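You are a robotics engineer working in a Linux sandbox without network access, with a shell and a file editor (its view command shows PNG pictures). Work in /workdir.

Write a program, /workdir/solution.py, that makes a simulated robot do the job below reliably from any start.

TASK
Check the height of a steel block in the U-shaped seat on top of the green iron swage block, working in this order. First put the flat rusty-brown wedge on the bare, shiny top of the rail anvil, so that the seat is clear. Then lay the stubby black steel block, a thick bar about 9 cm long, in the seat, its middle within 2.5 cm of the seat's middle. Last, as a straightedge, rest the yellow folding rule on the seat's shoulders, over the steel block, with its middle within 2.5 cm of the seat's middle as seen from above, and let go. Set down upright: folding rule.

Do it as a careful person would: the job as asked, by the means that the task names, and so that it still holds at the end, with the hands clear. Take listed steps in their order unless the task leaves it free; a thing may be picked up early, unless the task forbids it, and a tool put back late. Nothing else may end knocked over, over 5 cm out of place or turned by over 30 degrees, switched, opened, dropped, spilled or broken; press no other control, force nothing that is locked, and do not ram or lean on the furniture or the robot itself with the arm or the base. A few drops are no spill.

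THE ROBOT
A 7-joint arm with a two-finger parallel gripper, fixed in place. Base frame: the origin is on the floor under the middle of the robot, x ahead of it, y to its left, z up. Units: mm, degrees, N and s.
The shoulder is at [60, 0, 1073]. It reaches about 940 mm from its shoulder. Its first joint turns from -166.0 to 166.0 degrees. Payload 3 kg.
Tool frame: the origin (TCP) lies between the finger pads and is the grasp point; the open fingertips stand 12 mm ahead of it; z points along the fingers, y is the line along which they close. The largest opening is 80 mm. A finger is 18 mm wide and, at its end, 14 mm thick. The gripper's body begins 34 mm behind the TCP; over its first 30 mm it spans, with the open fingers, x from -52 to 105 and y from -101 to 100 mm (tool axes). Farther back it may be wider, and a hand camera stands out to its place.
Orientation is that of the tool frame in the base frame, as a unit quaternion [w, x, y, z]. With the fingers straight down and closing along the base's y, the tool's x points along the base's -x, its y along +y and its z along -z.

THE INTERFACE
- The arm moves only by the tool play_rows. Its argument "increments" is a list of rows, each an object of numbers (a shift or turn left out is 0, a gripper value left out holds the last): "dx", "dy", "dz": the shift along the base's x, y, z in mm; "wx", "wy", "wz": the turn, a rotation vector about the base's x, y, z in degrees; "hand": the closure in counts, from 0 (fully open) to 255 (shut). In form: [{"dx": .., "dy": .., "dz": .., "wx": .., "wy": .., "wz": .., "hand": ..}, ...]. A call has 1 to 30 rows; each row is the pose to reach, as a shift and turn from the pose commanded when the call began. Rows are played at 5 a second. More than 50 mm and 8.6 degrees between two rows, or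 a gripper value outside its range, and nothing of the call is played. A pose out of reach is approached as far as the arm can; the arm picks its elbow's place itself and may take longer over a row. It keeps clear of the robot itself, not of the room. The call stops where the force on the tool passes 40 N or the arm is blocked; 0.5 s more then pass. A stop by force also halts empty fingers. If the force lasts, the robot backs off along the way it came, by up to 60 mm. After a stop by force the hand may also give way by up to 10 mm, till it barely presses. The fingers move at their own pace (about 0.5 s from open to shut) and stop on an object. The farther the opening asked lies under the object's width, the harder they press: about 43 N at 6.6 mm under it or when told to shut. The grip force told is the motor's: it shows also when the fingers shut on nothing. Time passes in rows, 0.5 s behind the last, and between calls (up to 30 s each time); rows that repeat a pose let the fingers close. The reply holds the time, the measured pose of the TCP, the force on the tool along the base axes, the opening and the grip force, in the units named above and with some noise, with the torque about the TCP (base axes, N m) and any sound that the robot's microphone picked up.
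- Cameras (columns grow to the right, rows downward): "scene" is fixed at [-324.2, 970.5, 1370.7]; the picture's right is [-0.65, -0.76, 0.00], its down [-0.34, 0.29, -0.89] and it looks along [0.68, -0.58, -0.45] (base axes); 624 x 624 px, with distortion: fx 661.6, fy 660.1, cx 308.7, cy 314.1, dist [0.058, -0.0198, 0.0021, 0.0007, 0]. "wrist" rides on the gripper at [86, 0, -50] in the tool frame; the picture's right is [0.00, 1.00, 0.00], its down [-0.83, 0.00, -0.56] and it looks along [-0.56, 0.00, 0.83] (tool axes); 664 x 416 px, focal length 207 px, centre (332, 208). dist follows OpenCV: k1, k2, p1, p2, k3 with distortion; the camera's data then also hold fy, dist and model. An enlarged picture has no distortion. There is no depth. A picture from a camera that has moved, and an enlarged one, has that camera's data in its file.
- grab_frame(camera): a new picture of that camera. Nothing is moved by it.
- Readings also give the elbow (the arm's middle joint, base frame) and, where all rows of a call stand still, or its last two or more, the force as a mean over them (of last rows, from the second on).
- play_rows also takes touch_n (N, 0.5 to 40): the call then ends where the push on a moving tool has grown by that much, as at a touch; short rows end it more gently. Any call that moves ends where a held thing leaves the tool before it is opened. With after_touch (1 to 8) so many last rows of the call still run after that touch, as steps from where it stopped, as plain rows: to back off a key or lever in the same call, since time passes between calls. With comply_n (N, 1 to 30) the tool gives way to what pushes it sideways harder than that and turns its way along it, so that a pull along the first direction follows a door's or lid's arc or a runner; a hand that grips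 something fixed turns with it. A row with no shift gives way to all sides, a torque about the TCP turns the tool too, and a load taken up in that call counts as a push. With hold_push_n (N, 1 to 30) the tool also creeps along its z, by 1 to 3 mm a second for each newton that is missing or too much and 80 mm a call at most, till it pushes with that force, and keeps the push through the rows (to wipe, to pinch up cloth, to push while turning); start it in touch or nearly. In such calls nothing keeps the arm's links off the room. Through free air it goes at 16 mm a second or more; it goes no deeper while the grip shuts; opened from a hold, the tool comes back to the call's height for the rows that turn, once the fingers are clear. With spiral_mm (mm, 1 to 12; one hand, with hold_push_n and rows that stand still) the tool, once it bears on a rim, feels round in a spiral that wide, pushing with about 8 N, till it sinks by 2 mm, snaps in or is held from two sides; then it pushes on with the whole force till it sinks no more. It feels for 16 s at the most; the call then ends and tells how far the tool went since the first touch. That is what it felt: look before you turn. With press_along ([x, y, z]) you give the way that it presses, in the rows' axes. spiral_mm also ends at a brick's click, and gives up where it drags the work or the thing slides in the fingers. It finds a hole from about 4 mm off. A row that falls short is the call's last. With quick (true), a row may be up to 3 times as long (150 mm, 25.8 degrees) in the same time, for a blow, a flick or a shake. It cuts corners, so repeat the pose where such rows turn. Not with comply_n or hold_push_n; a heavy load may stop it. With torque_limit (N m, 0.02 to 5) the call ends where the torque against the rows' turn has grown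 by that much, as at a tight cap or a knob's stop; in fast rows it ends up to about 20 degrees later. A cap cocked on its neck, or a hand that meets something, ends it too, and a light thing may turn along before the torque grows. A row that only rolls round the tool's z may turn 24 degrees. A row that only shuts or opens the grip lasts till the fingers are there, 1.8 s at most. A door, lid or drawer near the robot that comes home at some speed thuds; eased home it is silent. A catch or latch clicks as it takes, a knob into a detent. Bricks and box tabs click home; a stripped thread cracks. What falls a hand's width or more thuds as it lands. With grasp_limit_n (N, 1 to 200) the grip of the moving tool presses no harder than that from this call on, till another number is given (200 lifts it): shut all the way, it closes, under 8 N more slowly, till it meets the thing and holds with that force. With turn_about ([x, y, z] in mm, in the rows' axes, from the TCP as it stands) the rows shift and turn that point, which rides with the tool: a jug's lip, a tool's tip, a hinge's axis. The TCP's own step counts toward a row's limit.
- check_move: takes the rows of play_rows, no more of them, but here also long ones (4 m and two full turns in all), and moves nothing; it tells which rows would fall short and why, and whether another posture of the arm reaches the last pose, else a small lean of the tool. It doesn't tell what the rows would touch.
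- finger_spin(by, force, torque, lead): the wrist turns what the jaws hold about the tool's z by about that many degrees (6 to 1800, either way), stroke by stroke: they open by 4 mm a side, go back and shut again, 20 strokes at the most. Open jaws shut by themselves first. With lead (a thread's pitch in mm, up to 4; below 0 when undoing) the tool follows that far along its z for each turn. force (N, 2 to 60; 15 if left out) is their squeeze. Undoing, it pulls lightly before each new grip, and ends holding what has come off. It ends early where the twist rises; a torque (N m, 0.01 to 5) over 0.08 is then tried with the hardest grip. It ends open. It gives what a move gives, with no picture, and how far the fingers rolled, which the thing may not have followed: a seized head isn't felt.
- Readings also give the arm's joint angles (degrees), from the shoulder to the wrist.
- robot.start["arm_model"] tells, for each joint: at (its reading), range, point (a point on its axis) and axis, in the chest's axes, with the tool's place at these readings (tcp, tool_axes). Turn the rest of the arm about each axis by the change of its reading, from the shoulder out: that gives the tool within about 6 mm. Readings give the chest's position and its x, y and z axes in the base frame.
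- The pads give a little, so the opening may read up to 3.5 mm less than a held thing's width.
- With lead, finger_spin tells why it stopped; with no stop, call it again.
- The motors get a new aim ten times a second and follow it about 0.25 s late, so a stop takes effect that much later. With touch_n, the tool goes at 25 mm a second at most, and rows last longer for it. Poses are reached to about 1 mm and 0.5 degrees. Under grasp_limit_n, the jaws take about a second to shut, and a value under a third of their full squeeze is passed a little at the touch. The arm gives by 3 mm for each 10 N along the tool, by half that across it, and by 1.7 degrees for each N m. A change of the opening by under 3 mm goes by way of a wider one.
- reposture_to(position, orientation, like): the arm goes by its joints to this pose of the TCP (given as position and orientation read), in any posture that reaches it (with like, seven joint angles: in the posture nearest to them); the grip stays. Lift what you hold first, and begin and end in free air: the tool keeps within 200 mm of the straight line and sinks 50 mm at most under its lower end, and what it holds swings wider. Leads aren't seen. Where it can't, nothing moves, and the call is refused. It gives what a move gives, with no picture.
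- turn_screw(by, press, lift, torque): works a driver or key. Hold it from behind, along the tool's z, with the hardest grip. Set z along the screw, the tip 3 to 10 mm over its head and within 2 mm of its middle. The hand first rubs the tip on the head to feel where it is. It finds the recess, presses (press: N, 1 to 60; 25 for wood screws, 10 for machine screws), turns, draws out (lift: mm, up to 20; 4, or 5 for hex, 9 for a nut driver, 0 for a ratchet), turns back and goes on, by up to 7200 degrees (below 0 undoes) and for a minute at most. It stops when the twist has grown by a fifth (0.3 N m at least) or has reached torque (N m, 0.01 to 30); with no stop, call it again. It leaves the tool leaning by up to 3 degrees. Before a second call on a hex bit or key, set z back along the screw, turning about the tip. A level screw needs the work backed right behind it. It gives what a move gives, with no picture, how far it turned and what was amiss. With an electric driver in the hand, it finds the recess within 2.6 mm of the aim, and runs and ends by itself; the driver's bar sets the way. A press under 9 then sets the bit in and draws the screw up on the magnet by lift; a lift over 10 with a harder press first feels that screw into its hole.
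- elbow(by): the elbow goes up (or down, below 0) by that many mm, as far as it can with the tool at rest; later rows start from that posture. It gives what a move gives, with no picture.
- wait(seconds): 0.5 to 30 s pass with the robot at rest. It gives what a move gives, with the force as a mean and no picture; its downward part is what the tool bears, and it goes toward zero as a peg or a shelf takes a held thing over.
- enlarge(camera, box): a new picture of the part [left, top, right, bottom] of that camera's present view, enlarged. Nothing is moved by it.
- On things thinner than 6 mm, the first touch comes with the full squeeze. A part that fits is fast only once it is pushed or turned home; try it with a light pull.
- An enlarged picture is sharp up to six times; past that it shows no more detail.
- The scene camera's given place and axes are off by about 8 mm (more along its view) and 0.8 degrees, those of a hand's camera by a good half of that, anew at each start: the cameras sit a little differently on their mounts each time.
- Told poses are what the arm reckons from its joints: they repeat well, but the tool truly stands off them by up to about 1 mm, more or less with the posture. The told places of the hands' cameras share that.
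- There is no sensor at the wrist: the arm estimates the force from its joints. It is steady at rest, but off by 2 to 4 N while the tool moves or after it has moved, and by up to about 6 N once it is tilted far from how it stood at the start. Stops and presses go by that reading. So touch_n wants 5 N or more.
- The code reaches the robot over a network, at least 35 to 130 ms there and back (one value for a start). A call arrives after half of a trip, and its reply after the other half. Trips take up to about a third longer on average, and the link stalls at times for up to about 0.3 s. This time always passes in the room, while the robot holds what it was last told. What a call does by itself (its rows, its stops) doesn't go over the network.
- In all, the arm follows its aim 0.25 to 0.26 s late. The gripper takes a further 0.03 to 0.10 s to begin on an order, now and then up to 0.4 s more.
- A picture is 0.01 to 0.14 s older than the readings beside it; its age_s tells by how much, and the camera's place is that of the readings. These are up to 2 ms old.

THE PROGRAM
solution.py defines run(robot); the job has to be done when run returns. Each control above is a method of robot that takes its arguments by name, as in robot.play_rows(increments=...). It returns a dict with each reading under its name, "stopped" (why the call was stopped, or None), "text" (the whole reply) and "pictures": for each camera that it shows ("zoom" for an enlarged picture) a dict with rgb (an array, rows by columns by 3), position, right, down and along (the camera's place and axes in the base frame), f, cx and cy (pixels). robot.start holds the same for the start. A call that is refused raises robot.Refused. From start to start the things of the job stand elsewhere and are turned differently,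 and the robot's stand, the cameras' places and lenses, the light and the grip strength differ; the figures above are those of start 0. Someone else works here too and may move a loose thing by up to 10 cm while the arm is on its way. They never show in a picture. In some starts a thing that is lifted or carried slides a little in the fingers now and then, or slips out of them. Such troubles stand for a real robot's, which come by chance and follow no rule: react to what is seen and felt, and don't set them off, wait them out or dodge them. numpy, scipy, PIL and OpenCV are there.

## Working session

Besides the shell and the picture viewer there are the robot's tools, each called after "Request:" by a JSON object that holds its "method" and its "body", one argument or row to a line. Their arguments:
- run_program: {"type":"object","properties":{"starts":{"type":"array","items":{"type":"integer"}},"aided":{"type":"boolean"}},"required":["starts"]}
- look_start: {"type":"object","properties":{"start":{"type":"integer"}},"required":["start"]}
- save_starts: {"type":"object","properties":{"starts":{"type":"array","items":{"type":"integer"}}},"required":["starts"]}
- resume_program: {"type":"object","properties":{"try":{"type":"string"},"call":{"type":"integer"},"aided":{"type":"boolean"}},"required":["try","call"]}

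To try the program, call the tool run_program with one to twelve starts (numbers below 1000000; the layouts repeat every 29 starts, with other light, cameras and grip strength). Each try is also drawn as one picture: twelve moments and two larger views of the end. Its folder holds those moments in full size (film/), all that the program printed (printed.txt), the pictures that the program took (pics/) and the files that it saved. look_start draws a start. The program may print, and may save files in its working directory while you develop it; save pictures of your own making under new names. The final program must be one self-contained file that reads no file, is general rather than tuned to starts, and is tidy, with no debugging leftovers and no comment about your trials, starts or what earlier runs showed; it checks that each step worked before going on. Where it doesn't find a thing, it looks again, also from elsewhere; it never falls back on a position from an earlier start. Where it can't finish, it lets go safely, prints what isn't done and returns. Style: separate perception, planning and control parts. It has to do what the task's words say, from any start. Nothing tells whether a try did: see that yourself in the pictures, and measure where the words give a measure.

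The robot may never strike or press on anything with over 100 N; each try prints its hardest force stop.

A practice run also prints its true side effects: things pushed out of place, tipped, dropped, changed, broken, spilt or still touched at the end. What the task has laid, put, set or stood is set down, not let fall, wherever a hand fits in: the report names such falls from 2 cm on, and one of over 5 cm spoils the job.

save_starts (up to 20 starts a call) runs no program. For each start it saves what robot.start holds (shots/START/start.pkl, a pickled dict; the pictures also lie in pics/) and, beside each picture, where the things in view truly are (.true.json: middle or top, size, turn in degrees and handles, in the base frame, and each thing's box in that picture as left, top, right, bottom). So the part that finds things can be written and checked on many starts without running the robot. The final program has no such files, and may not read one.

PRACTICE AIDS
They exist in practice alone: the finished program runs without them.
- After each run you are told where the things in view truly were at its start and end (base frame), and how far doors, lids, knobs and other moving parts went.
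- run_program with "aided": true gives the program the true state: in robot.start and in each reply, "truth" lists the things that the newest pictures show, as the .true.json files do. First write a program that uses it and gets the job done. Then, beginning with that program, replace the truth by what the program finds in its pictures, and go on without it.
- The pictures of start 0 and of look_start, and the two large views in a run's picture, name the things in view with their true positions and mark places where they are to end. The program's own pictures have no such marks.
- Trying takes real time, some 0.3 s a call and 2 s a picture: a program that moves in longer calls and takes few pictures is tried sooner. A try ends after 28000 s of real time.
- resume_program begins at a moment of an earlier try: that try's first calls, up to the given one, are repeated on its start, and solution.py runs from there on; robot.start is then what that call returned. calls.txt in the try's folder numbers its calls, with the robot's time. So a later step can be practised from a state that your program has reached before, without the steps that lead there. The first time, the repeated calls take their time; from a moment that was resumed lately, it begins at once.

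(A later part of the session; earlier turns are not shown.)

```bash
cat /tmp/bash_jobs.1000/0be8b38a5b6d/stdout | tail -40; tail -20 /tmp/a0.txt /tmp/a35.txt; cd /workdir; cat dev/build.sh; wc -l dev/p*.py
```

```text
A0 floor  13mm/0.09s steep  15mm/0.08s flange   5mm/0.03s plate  48mm/0.24s bench  16mm/0.13s top 253mm/2.42s
A-25 floor   7mm/0.03s steep  11mm/0.05s flange   7mm/0.03s plate  66mm/0.35s bench  51mm/0.25s top 221mm/2.27s
bar floor   2mm/0.01s steep   0mm/0.00s flange   7mm/0.03s plate  66mm/0.33s bench 454mm/3.42s top  75mm/0.37s
rule floor   3mm/0.02s steep   0mm/0.00s flange   5mm/0.03s plate 120mm/0.60s bench 772mm/3.86s top  51mm/0.26s
A0 floor lost 13; steep SWING 1 ok 14; flange NONE 2 SWING 1 ok 3; plate NONE 23 SWING 10 ok 15; bench NONE 5 SWING 2 ok 9; top 
bar floor lost 2; steep ; flange ok 7; plate ok 66; bench ok 482; top NONE 21 ok 54
A-25 floor lost 7; steep NONE 1 ok 10; flange NONE 4 SWING 2 ok 1; plate NONE 17 SWING 10 ok 39; bench NONE 10 SWING 7 ok 33; top 
rule floor lost 3; steep ; flange NONE 5; plate NONE 85 SWING 10 ok 25; bench NONE 11 SWING 134 ok 643; top SWING 2 ok 49
#!/bin/sh
cd /workdir; cat dev/p0_head.py dev/p1*.py dev/p2*.py dev/p3*.py dev/p4*.py > final.py
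cat final.py "$@" > solution.py; python3 -c "import solution" && wc -l final.py
  136 dev/p0_head.py
  104 dev/p1a_view.py
   26 dev/p1b_relief.py
  161 dev/p1c_block.py
  241 dev/p1d_thing.py
   88 dev/p2a_kin.py
  222 dev/p2b_plan.py
  167 dev/p2c_work.py
  255 dev/p3_control.py
  208 dev/p4_job.py
   14 dev/plan_lib.py
 1622 totaltail: option used in invalid context -- 2
```

```bash
cd /workdir; cat dev/p4_job.py
```

```text
# ------------------------------------------------------------------------------------------
# The job
# ------------------------------------------------------------------------------------------

@dataclass
class Step:
    """One of the job's steps, with what is known of its thing."""
    thing: Thing
    text: str
    hint: np.ndarray = None
    pose: Pose = None
    missed: list = field(default_factory=list)
    done: bool = False


class Job:
    ATTEMPTS = 30
    CONVINCING = {WEDGE: 0.44, BAR: 0.44, RULE: 0.3}

    def __init__(self, robot):
        self.robot = robot
        self.hand = Hand(robot)
        self.planner = self.hand.planner
        self.workplace = None
        self.steps = [Step(WEDGE, "put the wedge on the rail anvil"),
                      Step(BAR, "lay the steel block in the seat"),
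                      Step(RULE, "rest the folding rule upright on the seat's shoulders")]

    def left(self):
        return [step for step in self.steps if not step.done]

    def run(self):
        self.explore()
        for _ in range(self.ATTEMPTS):
            step = self.left()[0]
            try:
                self.attempt(step)
            except Mishap as mishap:
                print(f"The {step.thing.name}: {mishap}.")
                if isinstance(mishap, Slip):
                    step.hint = self.workplace.ground_under(mishap.place)
                    self.hand.arm.set_opening(Arm.FULL_OPENING / 2)
                    self.review(self.steps)
            if not self.left():
                self.review(self.steps[:1])
            if not self.left():
                return
        raise Trouble("too many attempts went wrong")

    def explore(self):
        """Finds the block, the rail's bare top, the bench and where to look for the things."""
        hand, shoulder = self.hand, self.planner.kinematics.shoulder
        height, width = self.robot.start["pictures"]["scene"]["rgb"].shape[:2]
        reply = self.robot.enlarge(camera="scene", box=[0, 0, width, height])
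        scene = View.of(reply["pictures"]["zoom"])
        views = [scene.balanced(colour_cast([scene]))]
        for azimuths in ((-50, 5, 60), (100, 30, -25, -95)):
            self.planner.travel_height = self.robot.start["position"][2]
            more = hand.overlook(azimuths)
            if len(views) == 1 and more:
                hand.camera.cast = colour_cast(more)
                more = [view.balanced(hand.camera.cast) for view in more]
            views += more
            for place in coloured_places(views, greenness, shoulder, 55)[:2]:
                if self.measure_workplace(place):
                    wedge, bar, rule = self.steps
                    wedge.hint = self.workplace.goal(RULE).position
                    bar.hint = self.workplace.beside_rail()
                    yellow = coloured_places(views, yellowness, shoulder, 60)
                    rule.hint = np.r_[yellow[0][:2], bar.hint[2]] if yellow else bar.hint
                    return
        raise Trouble("the swage block on its rail wasn't found")

    def measure_workplace(self, place):
        """Measures block, rail and bench near a place; tells whether they are all there."""
        place = place + UP * 40
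        self.planner.travel_height = max(place[2] + 270, 1150)
        views = self.hand.calibrate(place)
        block = views and find_block(views[:4], place)
        block = block and aligned_on_holes(block, views)
        if not block:
            return False
        workplace = Workplace(block)
        self.planner.travel_height = workplace.top + 145
        rail = block.pose.to_outer([215, 0, Block.SOLE])
        close, wide = self.hand.survey(rail, [120, 330])
        if not close:
            return False
        points = surface_points(wide, rail, 900, 3, rail[2] + np.arange(-300, 0, 3.0))
        workplace.anvil = bare_rail_middle(close, block)
        workplace.bench = bench_height(points, rail[2] - 40)
        if workplace.anvil is None or workplace.bench is None:
            return False
        on_bench = points[np.abs(points[:, 2] - workplace.bench) < 4]
        workplace.bench_side = np.sign(np.median(block.pose.to_inner(on_bench)[:, 1]))
        self.workplace = workplace
        self.planner.work_at(workplace)
        return True

    def inspect(self, thing, place, guesses=()):
        """The thing's pose if a close look shows it near a place, else None."""
        workplace, radius = self.workplace, thing.size[0] / 2 + 60
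        on_bench = place[2] < workplace.bench + 80
        views, *wide = self.hand.survey(place, [radius, 330] if on_bench else [radius])
        if not views:
            return None
        if on_bench:
            heights = np.arange(workplace.bench - 30, workplace.top + 60, 3.0)
            clutter = workplace.clutter(surface_points(wide[0], place, 700, 3, heights))
            self.planner.clutter = [clutter, *self.planner.clutter[:2]]
        levels = [level for level in workplace.levels() if abs(level - place[2]) < 80]
        poses = [*guesses, *likely_poses(views, thing, place, 100, levels)]
        pose, score = locate(views, thing, poses, workplace.bench)
        if score < self.CONVINCING[thing]:
            return None
        if not guesses and np.linalg.norm((pose.position - place)[:2]) > 60:
            closer = self.inspect(thing, pose.position, [pose])
            if closer:
                return closer
        pose = workplace.settled(thing, pose)
        if thing is RULE and abs(pose.axes[2, 2]) < 0.7:
            views = self.hand.survey(pose.position, [125], across=pose.axes[:, 2])[0] or views
        return scale_outward(views, pose) if thing is RULE else pose

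    def search(self, thing, station):
        """The thing's pose if it lies in the wide view round a station, else None."""
        views, = self.hand.survey(station, [300])
        guesses = views and likely_poses(views, thing, station, 300, self.workplace.levels(), 10)
        for _ in range(2):
            guess, score = locate(views, thing, guesses, self.workplace.bench)
            if score < 0.62 * self.CONVINCING[thing]:
                break
            pose = self.inspect(thing, guess.position, [guess])
            if pose:
                return pose
            guesses = [other for other in guesses
                       if np.linalg.norm(other.position - guess.position) > 40]
        return None

    def looks(self, thing, hint, guesses):
        """What is found at a place, round it, on the block, on the rail and farther off."""
        workplace = self.workplace
        stations = self.planner.stations(np.r_[hint[:2], workplace.bench])
        yield self.inspect(thing, hint, guesses)
        yield self.search(thing, stations[0])
        yield self.inspect(thing, workplace.goal(RULE).position)
        yield self.inspect(thing, workplace.anvil)
        for station in stations[1:]:
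            yield self.search(thing, station)

    def find(self, step, guesses=()):
        """Finds a step's thing and notes where it lies."""
        pose = next(filter(None, self.looks(step.thing, step.hint, guesses)), None)
        if not pose:
            raise Trouble(f"the {step.thing.name} wasn't found")
        step.pose, step.hint = pose, pose.position
        return pose

    def review(self, steps):
        """Takes up again those finished steps whose things no longer lie in their places."""
        for step in steps:
            if step.done:
                views, = self.hand.survey(step.hint, [step.thing.size[0] / 2 + 60])
                step.done = bool(confirm(views, step.thing, step.pose))
                if not step.done:
                    step.done = self.workplace.is_in_place(step.thing, self.find(step))

    def attempt(self, step):
        """Brings a thing to its place and looks whether it lies there."""
        thing, hand, workplace = step.thing, self.hand, self.workplace
        before, pose = step.pose, self.find(step)
        unmoved = before and np.linalg.norm(pose.position - before.position) < 5
        goals = workplace.goals(thing, pose)
        pickings = self.planner.pickings(thing, pose, goals, hand.arm.joints, step.missed)
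        grip, hover = hand.approach(pose, pickings)
        if not hand.feel_to(hover):
            step.missed.append(grip.tool(pose))
            raise Mishap("something is in the hand's way")
        seen = confirm([hand.camera.look(pose.position, thing.size[0])], thing, pose)
        if not seen and not unmoved:
            raise Mishap("it no longer lies where it was seen")
        tool = grip.tool(seen or pose)
        if not hand.take(grip, tool):
            step.missed.append(tool)
            raise Mishap("the fingers didn't get hold of it")
        try:
            hand.set_down(hand.carry(goals))
        finally:
            if hand.grip:
                step.missed.append(tool)
                hand.put_back(pose)
        goal = workplace.goal(thing)
        step.hint = goal.position
        step.done = workplace.is_in_place(thing, self.find(step, [goal]))
        if not step.done:
            raise Mishap("it doesn't lie in its place")


def run(robot):
    job = Job(robot)
    try:
        job.run()
    except Exception as trouble:
        print(f"Stopped: {trouble}.")
        with suppress(Mishap, robot.Refused):
            job.hand.rise()
    left = "; ".join(step.text for step in job.left())
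    print(f"Not done: {left}." if left else "Done.")
```

```bash
cd /workdir; cat dev/p3_control.py
```

```text
# ------------------------------------------------------------------------------------------
# Control
# ------------------------------------------------------------------------------------------

class Arm:
    """Moves the arm and the fingers and keeps their latest readings."""

    ROW_KEYS = ("dx", "dy", "dz", "wx", "wy", "wz")
    FULL_OPENING = 80

    def __init__(self, robot):
        self.robot = robot
        self.note(robot.start)

    def note(self, reply):
        axes = Rotation.from_quat(np.roll(reply["orientation"], -1)).as_matrix()
        self.pose = Pose(np.array(reply["position"], float), axes)
        self.joints = np.array(reply["joint angles"], float)
        self.opening, self.squeeze = reply["grip_width"], reply["grip_force"]
        self.stopped = reply.get("stopped")

    def follow(self, path, **options):
        for first in range(0, len(path), 24):
            rows = [dict(zip(self.ROW_KEYS, self.pose.step_to(pose).tolist()))
                    for pose in path[first:first + 24]]
            self.note(self.robot.play_rows(increments=rows + rows[-1:] * 2, **options))
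            if self.stopped:
                return

    def move(self, pose, pace=35, **options):
        self.follow(straight(self.pose, pose, pace), **options)

    def swing(self, pose, posture):
        """Goes by the joints to a pose in a given posture; False if the robot finds no way."""
        orientation = np.roll(Rotation.from_matrix(pose.axes).as_quat(), 1)
        try:
            self.note(self.robot.reposture_to(position=pose.position.tolist(),
                                              orientation=orientation.tolist(),
                                              like=posture.tolist()))
        except self.robot.Refused:
            return False
        return True

    def set_opening(self, opening, squeeze=200):
        counts = int(np.clip(round(255 * (1 - opening / self.FULL_OPENING)), 0, 255))
        self.note(self.robot.play_rows(increments=[{"hand": counts}] * 3, grasp_limit_n=squeeze))


class HandCamera:
    """Takes pictures with the wrist camera, corrected for its mount and its colour cast."""

    def __init__(self, robot, arm):
        self.robot, self.arm = robot, arm
        self.lens = View.of(robot.start["pictures"]["wrist"])
        self.mount = arm.pose.inverse() @ self.lens.eye
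        self.error = Pose(np.zeros(3), np.eye(3))
        self.cast = np.ones(3, np.float32)

    def look(self, target=None, radius=None):
        """The whole view, or the part that shows a target with a radius round it."""
        size = np.array(self.lens.image.shape[1::-1])
        middle, half = size / 2, size / 2
        if target is not None:
            lens = replace(self.lens, eye=self.arm.pose @ self.mount)
            depth = max(lens.eye.to_inner(target)[2], 1)
            half = half * np.clip(lens.focal * radius / depth / half[1], 1 / 6, 1)
            middle = np.clip(lens.project(target), half, size - half)
        box = np.r_[middle - half, middle + half].round().astype(int).tolist()
        picture = self.robot.enlarge(camera="wrist", box=box)["pictures"]["zoom"]
        return View.of(picture).corrected(self.error).balanced(self.cast)


class Hand:
    """Takes the hand to look at things, to pick them up and to set them down."""

    HOVER = 70
    TOUCH = 7
    AROUND = [(0, 1), (0.8, 0), (0, -1), (-0.8, 0)]

    def __init__(self, robot):
        self.arm = Arm(robot)
        self.camera = HandCamera(robot, self.arm)
        self.planner = Planner(robot.start, self.camera.mount)
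        self.grip = None

    def follow(self, path):
        """A move through free air."""
        self.arm.follow(path)
        self.check_hold()
        if self.arm.stopped or np.linalg.norm(self.arm.pose.position - path[-1].position) > 12:
            raise Mishap(f"the arm fell short ({self.arm.stopped or 'out of reach'})")

    def move(self, pose, pace=35):
        self.follow(straight(self.arm.pose, pose, pace))

    def check_hold(self):
        if self.grip and (self.arm.opening < 3 or "left the tool" in (self.arm.stopped or "")):
            place = self.arm.pose.to_outer(self.grip.held.position)
            self.grip = None
            raise Slip(place)

    def rise(self, height=0, pace=35):
        """Goes up to a height, by default the travel height."""
        start = self.arm.pose
        height = height or self.planner.travel_height
        gate = self.planner.gate(start, self.arm.joints, height)
        pose = gate[0] if gate else start.at_height(height)
        if pose is not start:
            self.move(pose, pace)

    def travel(self, ways):
        """Goes up and over to the first of some poses and postures that the robot can get to."""
        self.rise()
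        for pose, posture in ways[:6]:
            arrived = self.arm.swing(pose, posture) or (
                self.arm.swing(*self.planner.halfway(self.arm.joints, posture))
                and not self.arm.stopped and self.arm.swing(pose, posture))
            self.check_hold()
            if self.arm.stopped:
                raise Mishap(f"the arm fell short ({self.arm.stopped})")
            if arrived:
                return True
        return False

    def overlook(self, azimuths):
        views = []
        for azimuth in azimuths:
            if self.travel(self.planner.lookouts(azimuth, self.arm.joints)):
                self.arm.move(self.arm.pose)
                views.append(self.camera.look())
        return views

    def survey(self, target, radii, stops=AROUND, **wishes):
        """For each radius, views of a target from some stops round a place above it."""
        views = [[] for _ in radii]
        height = max(self.planner.travel_height, target[2] + 1.35 * radii[0])
        self.rise(height)
        if self.travel(self.planner.viewpoints(target, height, self.arm.joints, **wishes)):
            middle = self.arm.pose
            spread = np.clip((height - target[2]) / 4, 65, 100)
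            for stop in stops:
                self.arm.move(middle.shifted(level_axes(middle.axes[:, 0])[:, :2] @ stop * spread))
                for series, radius in zip(views, radii):
                    series.append(self.camera.look(target, radius))
        return views

    def calibrate(self, target):
        """Finds the error of the camera's mount from views with the hand turned several ways."""
        self.camera.error = Pose(np.zeros(3), np.eye(3))
        views, poses = [], []
        for lean in (0, 0, 40):
            views += self.survey(target, [170], self.AROUND[::2], leans=[lean], unlike=poses)[0]
            poses.append(self.arm.pose)
        views = self.survey(target, [170])[0] + views
        error = mount_error(views, target)
        if error is None:
            return None
        self.camera.error = error
        return [view.corrected(error) for view in views]

    def approach(self, pose, pickings):
        """Goes above a thing for the first picking in reach; gives its grip and hovering pose."""
        for grip, posture in pickings:
            tool = grip.tool(pose)
            hover = tool.shifted(-self.HOVER * tool.axes[:, 2])
            postures = self.planner.track(posture, straight(tool, hover, 35))
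            if postures is None:
                continue
            gate = self.planner.gate(hover, postures[-1], self.planner.travel_height)
            if gate and self.travel([gate]):
                self.arm.set_opening(grip.opening)
                step = hover.step_to(self.arm.pose)
                self.move(hover.stepped(step * min(1, 180 / max(step[2], 1))))
                return grip, hover
        raise Trouble("the hand can't get at it")

    def feel_to(self, pose, pace=8, shortfall=4):
        """A slow move that ends at a touch; tells whether it got there."""
        self.arm.move(pose, pace, touch_n=self.TOUCH)
        return np.linalg.norm(self.arm.pose.position - pose.position) < shortfall

    def reach_round(self, grip, tool):
        """Brings the open fingers down to a tool pose; tells whether nothing was in their way.

        For the thin wedge they feel for what it lies on and stay just above that."""
        ahead = tool.axes[:, 2]
        if not self.feel_to(tool.shifted(-30 * ahead)):
            return False
        if grip.thing is not WEDGE:
            return self.feel_to(tool, 3)
        deep = self.feel_to(tool.shifted(3 * ahead), 2, shortfall=10)
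        self.arm.move(self.arm.pose.shifted(-ahead))
        return deep

    def take(self, grip, tool):
        """Goes down to a tool pose and shuts the fingers; tells whether they hold the thing."""
        hover = self.arm.pose
        if self.reach_round(grip, tool):
            self.arm.set_opening(0, grip.squeeze())
            if self.arm.squeeze > 3 and -5 < self.arm.opening - grip.width < 4:
                self.grip = replace(grip, held=self.arm.pose.inverse() @ tool @ grip.held)
                return True
            self.arm.set_opening(grip.opening)
        self.arm.move(hover, 15)
        return False

    def carry(self, goals):
        """Brings the held thing over one of its goals; gives the tool's pose for laying it."""
        arm, planner, grip = self.arm, self.planner, self.grip
        shift = planner.way_out(grip.thing, arm.pose @ grip.held)
        if shift.any():
            self.move(arm.pose.shifted(UP * 4))
            self.move(arm.pose.shifted(shift), 10)
        way = planner.carrying(grip, arm.pose, arm.joints, goals)
        placings = planner.placings(grip, arm.pose, goals, arm.joints)
        if placings:
            self.move(arm.pose.shifted(UP * planner.LIFT), 10)
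            if way:
                _, path, tool = way
                self.follow(path)
                return tool
            height = planner.travel_height + grip.thing.size[0] / 2
            self.rise(height, 30)
            for _, tool, posture in placings[:10]:
                gate = planner.gate(tool, posture, height)
                if gate and self.travel([gate]):
                    return tool
        raise Mishap("the arm can't bring it to its place")

    def set_down(self, tool):
        """Lowers the held thing till it bears, harder if it has swivelled, and lets go."""
        if self.arm.pose.position[2] > tool.position[2] + 60:
            self.move(tool.shifted(UP * 35), 25)
        for force in (self.TOUCH, 2 * self.TOUCH):
            self.arm.move(tool.shifted(-UP * 12), 3, touch_n=force)
            self.check_hold()
            if self.arm.pose.position[2] < tool.position[2] + 5:
                break
        self.let_go()

    def put_back(self, pose):
        """Sets the held thing down where it was taken, or else on what is under the hand."""
        try:
            self.set_down(self.carry([(0, pose)]))
        except Mishap:
            if self.grip:
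                self.arm.move(self.arm.pose.shifted(-UP * 500), 5, touch_n=self.TOUCH)
                self.let_go()

    def let_go(self):
        grip, self.grip = self.grip, None
        self.arm.set_opening(grip.opening)
        self.arm.move(self.arm.pose.shifted(-self.HOVER * self.arm.pose.axes[:, 2]), 15)
```

```bash
cd /workdir; cat dev/p2b_plan.py dev/p2c_work.py
```

```text
def straight(start, end, pace):
    """Poses along a straight line, at most a pace and 7 degrees apart."""
    step = start.step_to(end)
    count = int(max(np.linalg.norm(step[:3]) / pace, np.linalg.norm(step[3:]) / 7)) + 1
    return [start.stepped(step * (index + 1) / count) for index in range(count)]


def partway(place, pose, share):
    """A pose level with another and turned alike, a share of the way to it from over a place."""
    return pose.shifted((1 - share) * (place - pose.position) * [1, 1, 0])


def by_cost(way):
    return way[0]


def least_distance(obstacles, points):
    return min((obstacle.distance(points).min() for obstacle in obstacles), default=np.inf)


class Planner:
    """Chooses poses and postures. The hand travels at a height that clears the workplace."""

    SWIVELS = np.arange(-60, 61, 15.0)
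    LIFT = 20

    def __init__(self, start, mount):
        self.kinematics = Kinematics(start)
        self.mount = mount
        self.travel_height = start["position"][2]
        self.workplace, self.solids, self.clutter = None, [], []

    def work_at(self, workplace):
        self.workplace = workplace
        self.solids = [*workplace.solids(), workplace.stock_rest()]

    def strain(self, postures):
        """What speaks against postures: little room, a stretched arm, a joint near its end."""
        room = self.kinematics.clearance(postures, self.solids + self.clutter)
        return (np.abs(postures[:, 2]) / 60 + np.maximum(0, 60 - room) / 15
                + np.maximum(0, 52 - postures[:, 3]) / 10
                + np.maximum(0, 25 - self.kinematics.spare_angle(postures)) / 10
                + np.where(room > 3, 0, np.inf))

    def ranked(self, poses, costs, joints):
        """Cost, index and posture of each way to reach one of the poses, the best first."""
        if not poses:
            return []
        postures, valid = self.kinematics.reach(poses, self.SWIVELS)
        totals = (np.repeat(costs, len(self.SWIVELS)) + self.strain(postures)
                  + np.abs(postures - joints).max(1) / 300)
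        return [(totals[way], way // len(self.SWIVELS), postures[way])
                for way in np.argsort(totals) if valid[way] and np.isfinite(totals[way])]

    def track(self, joints, path):
        """The postures that the arm takes along a path, or None where it can't follow."""
        postures = [joints]
        for pose in path:
            posture, reached = self.kinematics.solve(postures[-1][None], pose.position,
                                                     pose.axes, steps=4)
            if not reached[0] or self.kinematics.spare_angle(posture)[0] < 3:
                return None
            postures.append(posture[0])
        return np.array(postures)

    def gate(self, pose, posture, height):
        """The pose and posture at a height from which to come down to a pose, or None."""
        if pose.position[2] > height - 5:
            return pose, posture
        inward = unit((self.kinematics.shoulder - pose.position) * [1, 1, 0])
        for pull in (0, 25, 50, 75, 100, 150, 200):
            gate = pose.at_height(height).shifted(inward * pull)
            postures = self.track(posture, straight(pose, gate, 50))
            if postures is not None and postures[-1, 3] > min(46, posture[3] - 1):
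                return gate, postures[-1]
        return None

    def viewpoints(self, target, height, joints, leans=(0, 12, 24, 34), unlike=(), across=None):
        """Poses at a height with the target in plain view, and their postures.

        They may be asked to be turned unlike other poses, or to look across from a side."""
        poses, costs = [], []
        slants = (0, 10, 20, 30) if across is None else (35, 45)
        for yaw, lean, slant in product(range(0, 360, 20), leans, slants):
            if 18 <= lean + slant <= 45:
                axes = downward_axes(heading(yaw)) @ turn(Y * lean)
                camera = axes @ self.mount.position
                distance = height + camera[2] - target[2]
                eye = target + distance * (UP + heading(yaw) * np.tan(np.radians(slant)))
                poses.append(Pose(eye - camera, axes))
                turns = [np.linalg.norm(pose.step_to(poses[-1])[3:]) for pose in unlike]
                sight = target + np.outer((150, 200, 250), (eye - target) / distance)
                costs.append(slant / 8 + abs(34 - lean - slant) / 25
                             + sum(max(0, 100 - angle) / 15 for angle in turns)
                             + max(0, 150 - least_distance(self.clutter, sight)) / 25
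                             - (0 if across is None else 20 * abs(heading(yaw) @ across)))
        return [(poses[index], posture) for _, index, posture in self.ranked(poses, costs, joints)]

    def lookouts(self, azimuth, joints):
        """A pose at the travel height that overlooks one side of the robot, in its postures."""
        place = self.kinematics.shoulder * [1, 1, 0] + heading(azimuth) * 430
        pose = Pose(place + UP * self.travel_height, downward_axes(-heading(azimuth)) @ turn(Y * 8))
        return [(pose, posture) for _, _, posture in self.ranked([pose], [0], joints)]

    def stations(self, first):
        """Places on one level to search from, within reach, the nearest to the first one first."""
        places = [first + 320 * np.array([x, y, 0]) for x, y in product(range(-2, 3), repeat=2)]
        near = [place for place in places
                if 250 < np.linalg.norm((place - self.kinematics.shoulder)[:2]) < 950]
        return sorted(near, key=lambda place: np.linalg.norm(place - first))[:8]

    def halfway(self, joints, posture):
        """A pose and posture between two postures, not under the travel height."""
        middle = (joints + posture)[None] / 2
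        position, axes = (part[0] for part in self.kinematics.chain(middle)[2:])
        position[2] = max(position[2], self.travel_height)
        return Pose(position, axes), self.kinematics.solve(middle, position, axes)[0][0]

    def finger_room(self, grip, tool):
        return least_distance(self.solids, tool.to_outer(grip.finger_points()))

    def placings(self, grip, start, goals, joints):
        """Cost, tool pose and posture of the ways to hold a thing at a goal, the best first."""
        tools, costs = [], []
        for cost, goal in goals:
            tool = goal @ grip.held.inverse()
            room = self.finger_room(grip, tool)
            if room > 1:
                tools.append(tool)
                costs.append(cost + max(0, 4 - room) / 2
                             + np.linalg.norm(start.step_to(tool)[3:]) / 60)
        return [(cost, tools[index], posture)
                for cost, index, posture in self.ranked(tools, costs, joints)]

    def pickings(self, thing, pose, goals, joints, failed):
        """Grip and posture of the ways to take a thing so that it can be laid, the best first."""
        options = []
        for choices in grips(thing, pose):
            for cost, grip in choices:
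                tool = grip.tool(pose)
                if self.finger_room(grip, tool) > 0.5:
                    cost += sum(3 for other in failed if np.abs(tool.step_to(other)).max() < 12)
                    options.append((cost, grip, tool))
                    break
        ways = {}
        for cost, index, posture in self.ranked([tool for _, _, tool in options],
                                                [cost for cost, _, _ in options], joints):
            if index not in ways and len(ways) < 20:
                _, grip, tool = options[index]
                placings = self.placings(grip, tool, goals, posture)
                if placings:
                    ways[index] = cost + placings[0][0], cost, grip, posture
        routed = []
        for rank, (_, cost, grip, posture) in enumerate(sorted(ways.values(), key=by_cost)):
            way = rank < 5 and self.carrying(grip, grip.tool(pose), posture, goals)
            routed.append((cost + (way[0] if way else 100), grip, posture))
        return [way[1:] for way in sorted(routed, key=by_cost)]

    def way_out(self, thing, pose):
        """The shift along itself that draws a thing away from what is tall and may overhang it."""
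        def cost(shift):
            room = least_distance(self.clutter, pose.shifted(shift).to_outer(thing.points))
            return max(0, 40 - room) + np.linalg.norm(shift) / 10

        return min(np.outer(np.arange(-120, 121, 10), unit(pose.axes[:, 0] * [1, 1, 0])), key=cost)

    def routes(self, grip, start, tool, posture):
        """The corners of ways from a start to over a tool pose, those with the least fall first.

        From the bench a thing is carried low to the side of the block and lifted only there."""
        workplace = self.workplace
        hang = start.position[2] - grip.thing.lowest(start @ grip.held)
        side = workplace.beside_rail() + UP * (hang + 65)
        end = tool.shifted(UP * 35)
        heights = (end.position[2], workplace.top + hang + 22, workplace.top + hang + 65)
        for height in sorted({max(height, start.position[2]) for height in heights}):
            gate = self.gate(tool, posture, height)
            if not gate:
                continue
            leads = [[start.at_height(side[2]), Pose(side + UP * slope, axes),
                      partway(side, gate[0], share)]
                     for slope in (0, 60, 120) if start.position[2] < side[2] < height - slope
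                     for axes in (tool.axes, start.axes) for share in (0, 0.25)]
            top = start.at_height(height)
            for lead in [*leads, [top, Pose(top.position, tool.axes)], [top]]:
                for share in (0.3, 0.45, 0.6, 0.75) if height > end.position[2] + 50 else ():
                    yield [*lead, partway(lead[-1].position, gate[0], share), end]
                yield [*lead, gate[0]]

    def carrying(self, grip, start, joints, goals):
        """Cost and path of the best free way to over a goal, with the tool's pose there, or None."""
        start = start.shifted(UP * self.LIFT)
        joints = self.kinematics.solve([joints], start.position, start.axes)[0][0]
        ways, tried = [], []
        for cost, tool, posture in self.placings(grip, start, goals, joints):
            if any(tool is other for other in tried) or len(ways) == 3 or len(tried) == 12:
                continue
            tried.append(tool)
            for corners in self.routes(grip, start, tool, posture):
                lift = straight(start, corners[0], 40)
                path = [pose for leg in zip(corners, corners[1:]) for pose in straight(*leg, 40)]
                swept = np.array([pose.to_outer(grip.load_points()) for pose in path])
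                if least_distance(self.solids + self.clutter, swept) < 12:
                    continue
                postures = self.track(joints, lift + path + straight(path[-1], tool, 40))
                if postures is not None and self.has_room(postures[len(lift):]):
                    cost += self.strain(postures).max() + self.risk(grip, lift + path)
                    ways.append((cost, lift + path, tool))
                    break
        return min((way for way in ways if np.isfinite(way[0])), key=by_cost, default=None)

    def risk(self, grip, path):
        """What speaks against a path: how long it keeps the held thing how far above ground."""
        places = [pose.to_outer(grip.held.position) for pose in path]
        return sum((place - self.workplace.ground_under(place))[2] for place in places) / 1000

    def has_room(self, postures):
        """Whether the arm keeps well clear of everything, or as clear as it is at the ends."""
        room = self.kinematics.clearance(postures, self.solids + self.clutter)
        return room.min() > min(25, room[0] - 2, room[-1] - 2)


class Clutter:
    """Tall things on the bench, as columns under the surface points that were seen of them."""

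    def __init__(self, points, bench):
        crowd = cKDTree(points).query_ball_point(points, 15, return_length=True)
        tops = np.unique((points[crowd >= 20] / 10).round(), axis=0) * 10
        columns = [(x, y, z) for x, y, top in tops for z in np.arange(top, bench, -20)]
        self.tree = cKDTree(np.reshape(columns, (-1, 3)))

    def distance(self, points):
        return self.tree.query(points, distance_upper_bound=160)[0]


class Workplace:
    """The block, the rail anvil under it and the bench: where things may lie and belong."""

    RAIL_MIDDLE, SHOULDERS_MIDDLE = 68, -3

    def __init__(self, block):
        self.block = block
        self.seat = block.pose.position
        self.top = self.seat[2] + Block.SHOULDERS
        self.anvil = None
        self.bench = None
        self.bench_side = None

    def solids(self):
        """The block, the rail, the plate under it and the bench."""
        rail = self.block.pose @ Pose(np.array([self.RAIL_MIDDLE, 0, Block.SOLE]), level_axes(Y))
        base = rail.at_height(self.bench)
        return [self.block, Rail(rail), Box(base, (276, 560, 18)),
                Box(base.shifted(-UP * 50), (4000, 4000, 100))]

    def stock_rest(self):
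        """The room in line with the seat, off the bench, that holds the rest for long stock."""
        middle = np.array([0, -240 * self.bench_side, -435])
        return Box(self.block.pose @ Pose(middle, np.eye(3)), (140, 120, 1000))

    def beside_rail(self):
        """A place on the bench next to the block, clear of the plate and of the bench's edge."""
        return self.block.pose.to_outer([30, 230 * self.bench_side, self.bench - self.seat[2]])

    def levels(self):
        return [self.bench, *(self.seat[2] + np.array([Block.SOLE, Block.FEET, 0, Block.SHOULDERS]))]

    def settled(self, thing, pose):
        """The pose set exactly on the bench, if it lies there."""
        gap = thing.lowest(pose) - self.bench
        return pose.shifted(-UP * gap) if gap < 5 else pose

    def ground_under(self, point):
        """Where something that falls from a point would land."""
        way = point - np.arange(0, 600, 5.0)[:, None] * UP
        return way[np.argmax(np.min([solid.distance(way) for solid in self.solids()], axis=0) < 10)]

    def clutter(self, points):
        apart = np.min([solid.distance(points) for solid in self.solids()], axis=0)
        return Clutter(points[apart > 48], self.bench)

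    def goal(self, thing):
        """Where a thing is to lie."""
        half = thing.size[2] / 2
        if thing is WEDGE:
            return Pose(self.anvil + UP * half, self.block.pose.axes)
        if thing is BAR:
            return self.block.pose @ Pose(UP * half, level_axes(Y))
        middle = np.array([self.SHOULDERS_MIDDLE, 0, Block.SHOULDERS + half])
        return self.block.pose @ Pose(middle, np.eye(3))

    def goals(self, thing, pose):
        """Cost and pose of the ways to lay a thing: either way round, shifted along itself.

        A rule on its head can be turned over only on the block, so it is first brought there."""
        shifts = {WEDGE: (0,), BAR: (-13, -10, 10, 13), RULE: (0, -7, 7, -12, 12)}[thing]
        lifts = (0, 4, 8, 12) if thing is WEDGE else (0,)
        over = thing is RULE and pose.axes[2, 2] < -0.7 and pose.position[2] < self.top
        goal = self.goal(thing) @ Pose(np.zeros(3), turn(X * 180 * over))
        return [(abs(shift) / 6 + lift / 40, goal @ Pose(X * shift + UP * lift, turn(UP * yaw)))
                for shift, lift, yaw in product(shifts, lifts, (0, 180))]

    def is_in_place(self, thing, pose):
        goal = self.goal(thing)
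        along, aside, above = np.abs(goal.to_inner(pose.position))
        aligned = abs(pose.axes[:, 0] @ goal.axes[:, 0]) > 0.94 and above < 8
        if thing is WEDGE:
            return aligned and along < 35 and aside < 15 and abs(pose.axes[2, 2]) > 0.94
        return aligned and np.hypot(along, aside) < 19 and (thing is BAR or pose.axes[2, 2] > 0.94)


@dataclass
class Grip:
    """A way to hold a thing: how it lies in the tool's axes before and after the fingers shut.

    To reach far or into a corner the hand may come askew; the thing then turns to the pads."""
    thing: Thing
    lying: Pose
    held: Pose
    width: float
    opening: float

    def tool(self, pose):
        """The tool's pose for taking the thing where it lies."""
        return pose @ self.lying.inverse()

    def squeeze(self):
        """A force that is ample for the weight and its lever; more would fling a slipping thing."""
        return self.thing.weight * (10 + float(np.linalg.norm(self.held.position[:2])) / 2.5)

    def finger_points(self):
        """Points on the fingers, shut and open, in the tool's axes."""
        spans = np.linspace(self.width / 2, self.opening / 2 + 14, 4)
        return np.array([*product((-9, 0, 9), np.r_[-spans, spans], (12, 0, -12, -24))])

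    def load_points(self):
        """Points on the fingers and on the held thing, in the tool's axes."""
        return np.vstack([self.finger_points(), self.held.to_outer(self.thing.points)])


LEANS = (0, -10, 10, 20, 30, 45, 60)


def grip_ranges(thing, on_edge):
    """Where to take a thing: offsets along it with their costs, rises and plays of the fingers."""
    if thing is WEDGE:
        return {0: 0, 3: 0.05, 6: 0.1, 28: 4, 38: 4}, (3, 4.5, 6, 7.5, 9, 10.5), (14, 8)
    if thing is BAR:
        return {30: 0}, (1, 3, 5.5, 8), (22, 12)
    if on_edge:
        return {0: 0, 25: 0.7, 50: 1.4, 75: 4, 95: 6}, (3, 8), (26, 14)
    return {56: 0, 90: 4}, (5, 7, 9), (18, 12)


def grips(thing, pose):
    """The ways to take a thing: for each its depths and openings with their costs, best first.

    It is taken from above, but a rule that stands on its head on the block from the side."""
    faces = [pose.axes @ turn(X * angle) for angle in (0, 90, 180, 270)]
    frames = [max(faces, key=lambda axes: axes[2, 2])]
    if thing is RULE and pose.axes[2, 2] < -0.7:
        frames += faces[1::2]
    skews = [(roll, 0) for roll in (0, -5, 5, -10, 10, -20, 20)]
    if thing is WEDGE:
        skews += [(0, twist) for twist in (-20, 20, -40, 40, -55, 55)]
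    for frame in frames:
        on_edge = abs(frame[:, 1] @ pose.axes[:, 1]) > 0.5
        width = thing.size[1 if on_edge else 2]
        offsets, rises, plays = grip_ranges(thing, on_edge)
        for way, offset, lean, (roll, twist) in product(
                (1, -1), {*offsets, *(-each for each in offsets)}, LEANS, skews):
            if twist and offset:
                continue
            pivot = Pose(pose.position - frame[:, 0] * way * offset, frame)
            askew = pivot @ Pose(np.zeros(3), turn([roll, 0, twist]))
            axes = np.diag([way, -way, -1]) @ turn(Y * lean)
            corner = heading(abs(lean)) @ (12, 9, 0) - 12
            span = (width + 18 * heading(abs(twist))[1]) / heading(twist)[0]
            cost = (offsets[abs(offset)] + (offset < 0) / 5 + abs(lean) / 15 + abs(roll) / 4
                    + abs(twist) / 12)
            choices = []
            for rise, play in product(rises, plays):
                tool = Pose(UP * (rise + corner), axes)
                lying, held = ((place @ tool).inverse() @ pose for place in (askew, pivot))
                choices.append((cost + (rise - rises[0]) / 3 + (plays[0] - play) / 10,
                                Grip(thing, lying, held, width, span + play)))
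            yield sorted(choices, key=by_cost)
```

```bash
cd /workdir; cat dev/p0_head.py dev/p2a_kin.py; cat /tmp/a0.txt /tmp/a35.txt
```

```text
"""Check the height of a steel bar in the seat of a swage block.

The wedge goes from the seat onto the rail anvil, the bar into the seat and the folding rule
upright across the seat's shoulders. Units are mm, degrees and N, in the robot's base frame.
"""
from contextlib import suppress
from dataclasses import dataclass, field, replace
from functools import cache
from itertools import combinations, product

import cv2
import numpy as np
from scipy import ndimage
from scipy.optimize import least_squares, minimize
from scipy.spatial import ConvexHull, cKDTree
from scipy.spatial.transform import Rotation


class Trouble(Exception):
    """Something keeps the job from being done."""


class Mishap(Exception):
    """A step went wrong and can be tried again."""


class Slip(Mishap):
    """The held thing has left the fingers at some place."""

    def __init__(self, place):
        super().__init__("it slipped out of the fingers")
        self.place = place


# ------------------------------------------------------------------------------------------
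# Geometry
# ------------------------------------------------------------------------------------------

X, Y, UP = np.eye(3)


def unit(vector):
    return vector / np.linalg.norm(vector, axis=-1, keepdims=True)


def heading(degrees):
    return np.array([np.cos(np.radians(degrees)), np.sin(np.radians(degrees)), 0.0])


def bearing(vector):
    return np.degrees(np.arctan2(vector[..., 1], vector[..., 0]))


def turn(rotation_vector):
    return Rotation.from_rotvec(rotation_vector, degrees=True).as_matrix()


def level_axes(along):
    """Axes with x along the level part of a direction and z up."""
    x = unit(along * [1, 1, 0])
    return np.column_stack([x, np.cross(UP, x), UP])


def downward_axes(along):
    """Tool axes with x along the level part of a direction and the fingers straight down."""
    return level_axes(along) * [1, -1, -1]


@dataclass
class Pose:
    position: np.ndarray
    axes: np.ndarray

    def __matmul__(self, other):
        return Pose(self.to_outer(other.position), self.axes @ other.axes)

    def inverse(self):
        return Pose(-self.position @ self.axes, self.axes.T)

    def to_outer(self, points):
        return self.position + np.asarray(points, float) @ self.axes.T

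    def to_inner(self, points):
        return (points - self.position) @ self.axes

    def shifted(self, shift):
        return Pose(self.position + shift, self.axes)

    def at_height(self, height):
        return self.shifted(UP * (height - self.position[2]))

    def step_to(self, other):
        """The shift and the rotation vector that lead to another pose."""
        rotation = Rotation.from_matrix(other.axes @ self.axes.T).as_rotvec(degrees=True)
        return np.r_[other.position - self.position, rotation]

    def stepped(self, step):
        return Pose(self.position + step[:3], turn(step[3:]) @ self.axes)


@dataclass
class Box:
    pose: Pose
    size: np.ndarray

    def distance(self, points):
        outside = np.abs(self.pose.to_inner(points)) - np.asarray(self.size) / 2
        return np.linalg.norm(np.maximum(outside, 0), axis=-1) + np.minimum(outside.max(-1), 0)


@dataclass
class Prism:
    """A solid with a SECTION in its x-z plane and a WIDTH along its y."""
    pose: Pose
    MARGIN = 300

    @classmethod
    @cache
    def section_distances(cls):
        inside = cv2.fillPoly(np.zeros((2 * cls.MARGIN,) * 2, np.uint8),
                              [cls.SECTION[:, ::-1] + cls.MARGIN], 1)
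        return ndimage.distance_transform_edt(1 - inside) - ndimage.distance_transform_edt(inside)

    def gaps(self, points):
        """How far points lie outside the section, and how far off the middle plane."""
        x, y, z = np.moveaxis(self.pose.to_inner(points), -1, 0)
        return ndimage.map_coordinates(self.section_distances(), np.array([x, z]) + self.MARGIN,
                                       order=1, mode="nearest") + 0.5, np.abs(y)

    def distance(self, points):
        outside, aside = self.gaps(points)
        aside = aside - self.WIDTH / 2
        return (np.hypot(np.maximum(outside, 0), np.maximum(aside, 0))
                + np.minimum(np.maximum(outside, aside), 0))


# ------------------------------------------------------------------------------------------
# Planning
# ------------------------------------------------------------------------------------------

class Kinematics:
    """The arm as a chain of joints, wrapped in balls. All methods work on many postures."""

    # Along the forearm back from the wrist, to its side, and radius.
    FOREARM = [(330, 0, 60), (270, 0, 60), (220, 0, 58), (180, 45, 48), (140, 75, 36),
               (100, 85, 34), (55, 88, 38), (0, 82, 52), (0, 30, 55), (0, -10, 52)]
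    # In the tool's axes, and radius: wrist, gripper body and camera.
    HAND = ([(0, 0, -back, 50) for back in (235, 200, 165, 135)]
            + [(0, side, -68, 34) for side in (-70, -35, 0, 35, 70)]
            + [(84, 0, -60, 26), (-24, 0, -62, 28)])
    LEAST_BEND = 38

    def __init__(self, start):
        model = start["arm_model"]
        chest = Pose(np.array(start["chest position"]), np.array(start["chest axes"]).T)
        self.rest = np.array(model["at"])
        self.limits = np.array(model["range"])
        self.points = chest.to_outer(model["point"])
        self.axes = unit(np.array(model["axis"]) @ chest.axes.T)
        tool_axes = Rotation.from_matrix(np.array(model["tool_axes"]).T).as_matrix()
        self.tool = chest @ Pose(np.array(model["tcp"]), tool_axes)
        self.shoulder = self.points[1]

    def chain(self, joints):
        """Each joint's point and axis, and the tool's position and axes."""
        rotation = np.tile(np.eye(3), (len(joints), 1, 1))
        shift = np.zeros((len(joints), 3))
        points, axes = [], []
        for point, axis, angle in zip(self.points, self.axes, (joints - self.rest).T):
            points.append(rotation @ point + shift)
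            axes.append(rotation @ axis)
            rotation = rotation @ turn(angle[:, None] * axis)
            shift = points[-1] - rotation @ point
        return (np.stack(points, 1), np.stack(axes, 1),
                rotation @ self.tool.position + shift, rotation @ self.tool.axes)

    def solve(self, joints, positions, tool_axes, steps=20, keep_swivel=False):
        """Postures near the given ones that reach the poses, and whether they do."""
        joints = np.array(joints, float)
        for _ in range(steps):
            points, axes, tcp, tool = self.chain(joints)
            twist = Rotation.from_matrix(tool_axes @ tool.transpose(0, 2, 1)).as_rotvec()
            error = np.hstack([(positions - tcp) / 300, twist])
            jacobian = np.concatenate([np.cross(axes, tcp[:, None] - points) / 300, axes], 2)
            if keep_swivel:
                jacobian[:, 2] = 0
            normal = jacobian.transpose(0, 2, 1) @ jacobian + 1e-3 * np.eye(6)
            change = (jacobian @ np.linalg.solve(normal, error[..., None]))[..., 0]
            change /= np.maximum(1, np.abs(change).max(1, keepdims=True) / 0.4)
            joints += np.degrees(change)
            joints[:, 3] = np.maximum(joints[:, 3], self.LEAST_BEND)
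        return joints, np.abs(error).max(1) < 0.004

    def reach(self, poses, swivels):
        """For each pose one posture for each swivel of the upper arm, and whether it is valid."""
        positions = np.repeat([pose.position for pose in poses], len(swivels), 0)
        tool_axes = np.repeat([pose.axes for pose in poses], len(swivels), 0)
        swivel = np.tile(swivels, len(poses))
        azimuth = bearing(positions - self.shoulder)
        guess = np.tile([0.0, 30, 0, 80, 0, 70, 0], (len(swivel), 1))
        guess[:, 0] = azimuth - 0.6 * swivel
        guess[:, 2] = swivel
        guess[:, 6] = azimuth - bearing(-tool_axes[:, :, 0])
        joints, reached = self.solve(guess, positions, tool_axes, keep_swivel=True)
        middle = self.limits[6].mean()
        joints[:, 6] = (joints[:, 6] - middle + 180) % 360 - 180 + middle
        return joints, reached & (self.spare_angle(joints) > 6)

    def spare_angle(self, joints):
        return np.minimum(joints - self.limits[:, 0], self.limits[:, 1] - joints).min(1)

    def clearance(self, joints, obstacles):
        """The least distance of arm and hand, without the fingers, from the obstacles."""
        points, axes, tcp, tool = self.chain(joints)
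        balls = [(points[:, 3] + side * axes[:, 3], 62) for side in (-45, 0, 45)]
        balls += [(points[:, 5] - back * axes[:, 4] + side * axes[:, 5], radius)
                  for back, side, radius in self.FOREARM]
        balls += [(tcp + tool @ np.array(ball[:3], float), ball[3]) for ball in self.HAND]
        centres = np.stack([centre for centre, _ in balls], 1)
        radii = np.array([radius for _, radius in balls])
        gaps = [(obstacle.distance(centres) - radii).min(1) for obstacle in obstacles]
        return np.min(gaps + [np.full(len(joints), 1000.0)], 0)


A0 floor lost 13; steep SWING 1 ok 14; flange NONE 2 SWING 1 ok 3; plate NONE 23 SWING 10 ok 15; bench NONE 5 SWING 2 ok 9; top 
bar floor lost 2; steep ; flange ok 7; plate ok 66; bench ok 482; top NONE 21 ok 54
A-25 floor lost 7; steep NONE 1 ok 10; flange NONE 4 SWING 2 ok 1; plate NONE 17 SWING 10 ok 39; bench NONE 10 SWING 7 ok 33; top 
rule floor lost 3; steep ; flange NONE 5; plate NONE 85 SWING 10 ok 25; bench NONE 11 SWING 134 ok 643; top SWING 2 ok 49
```

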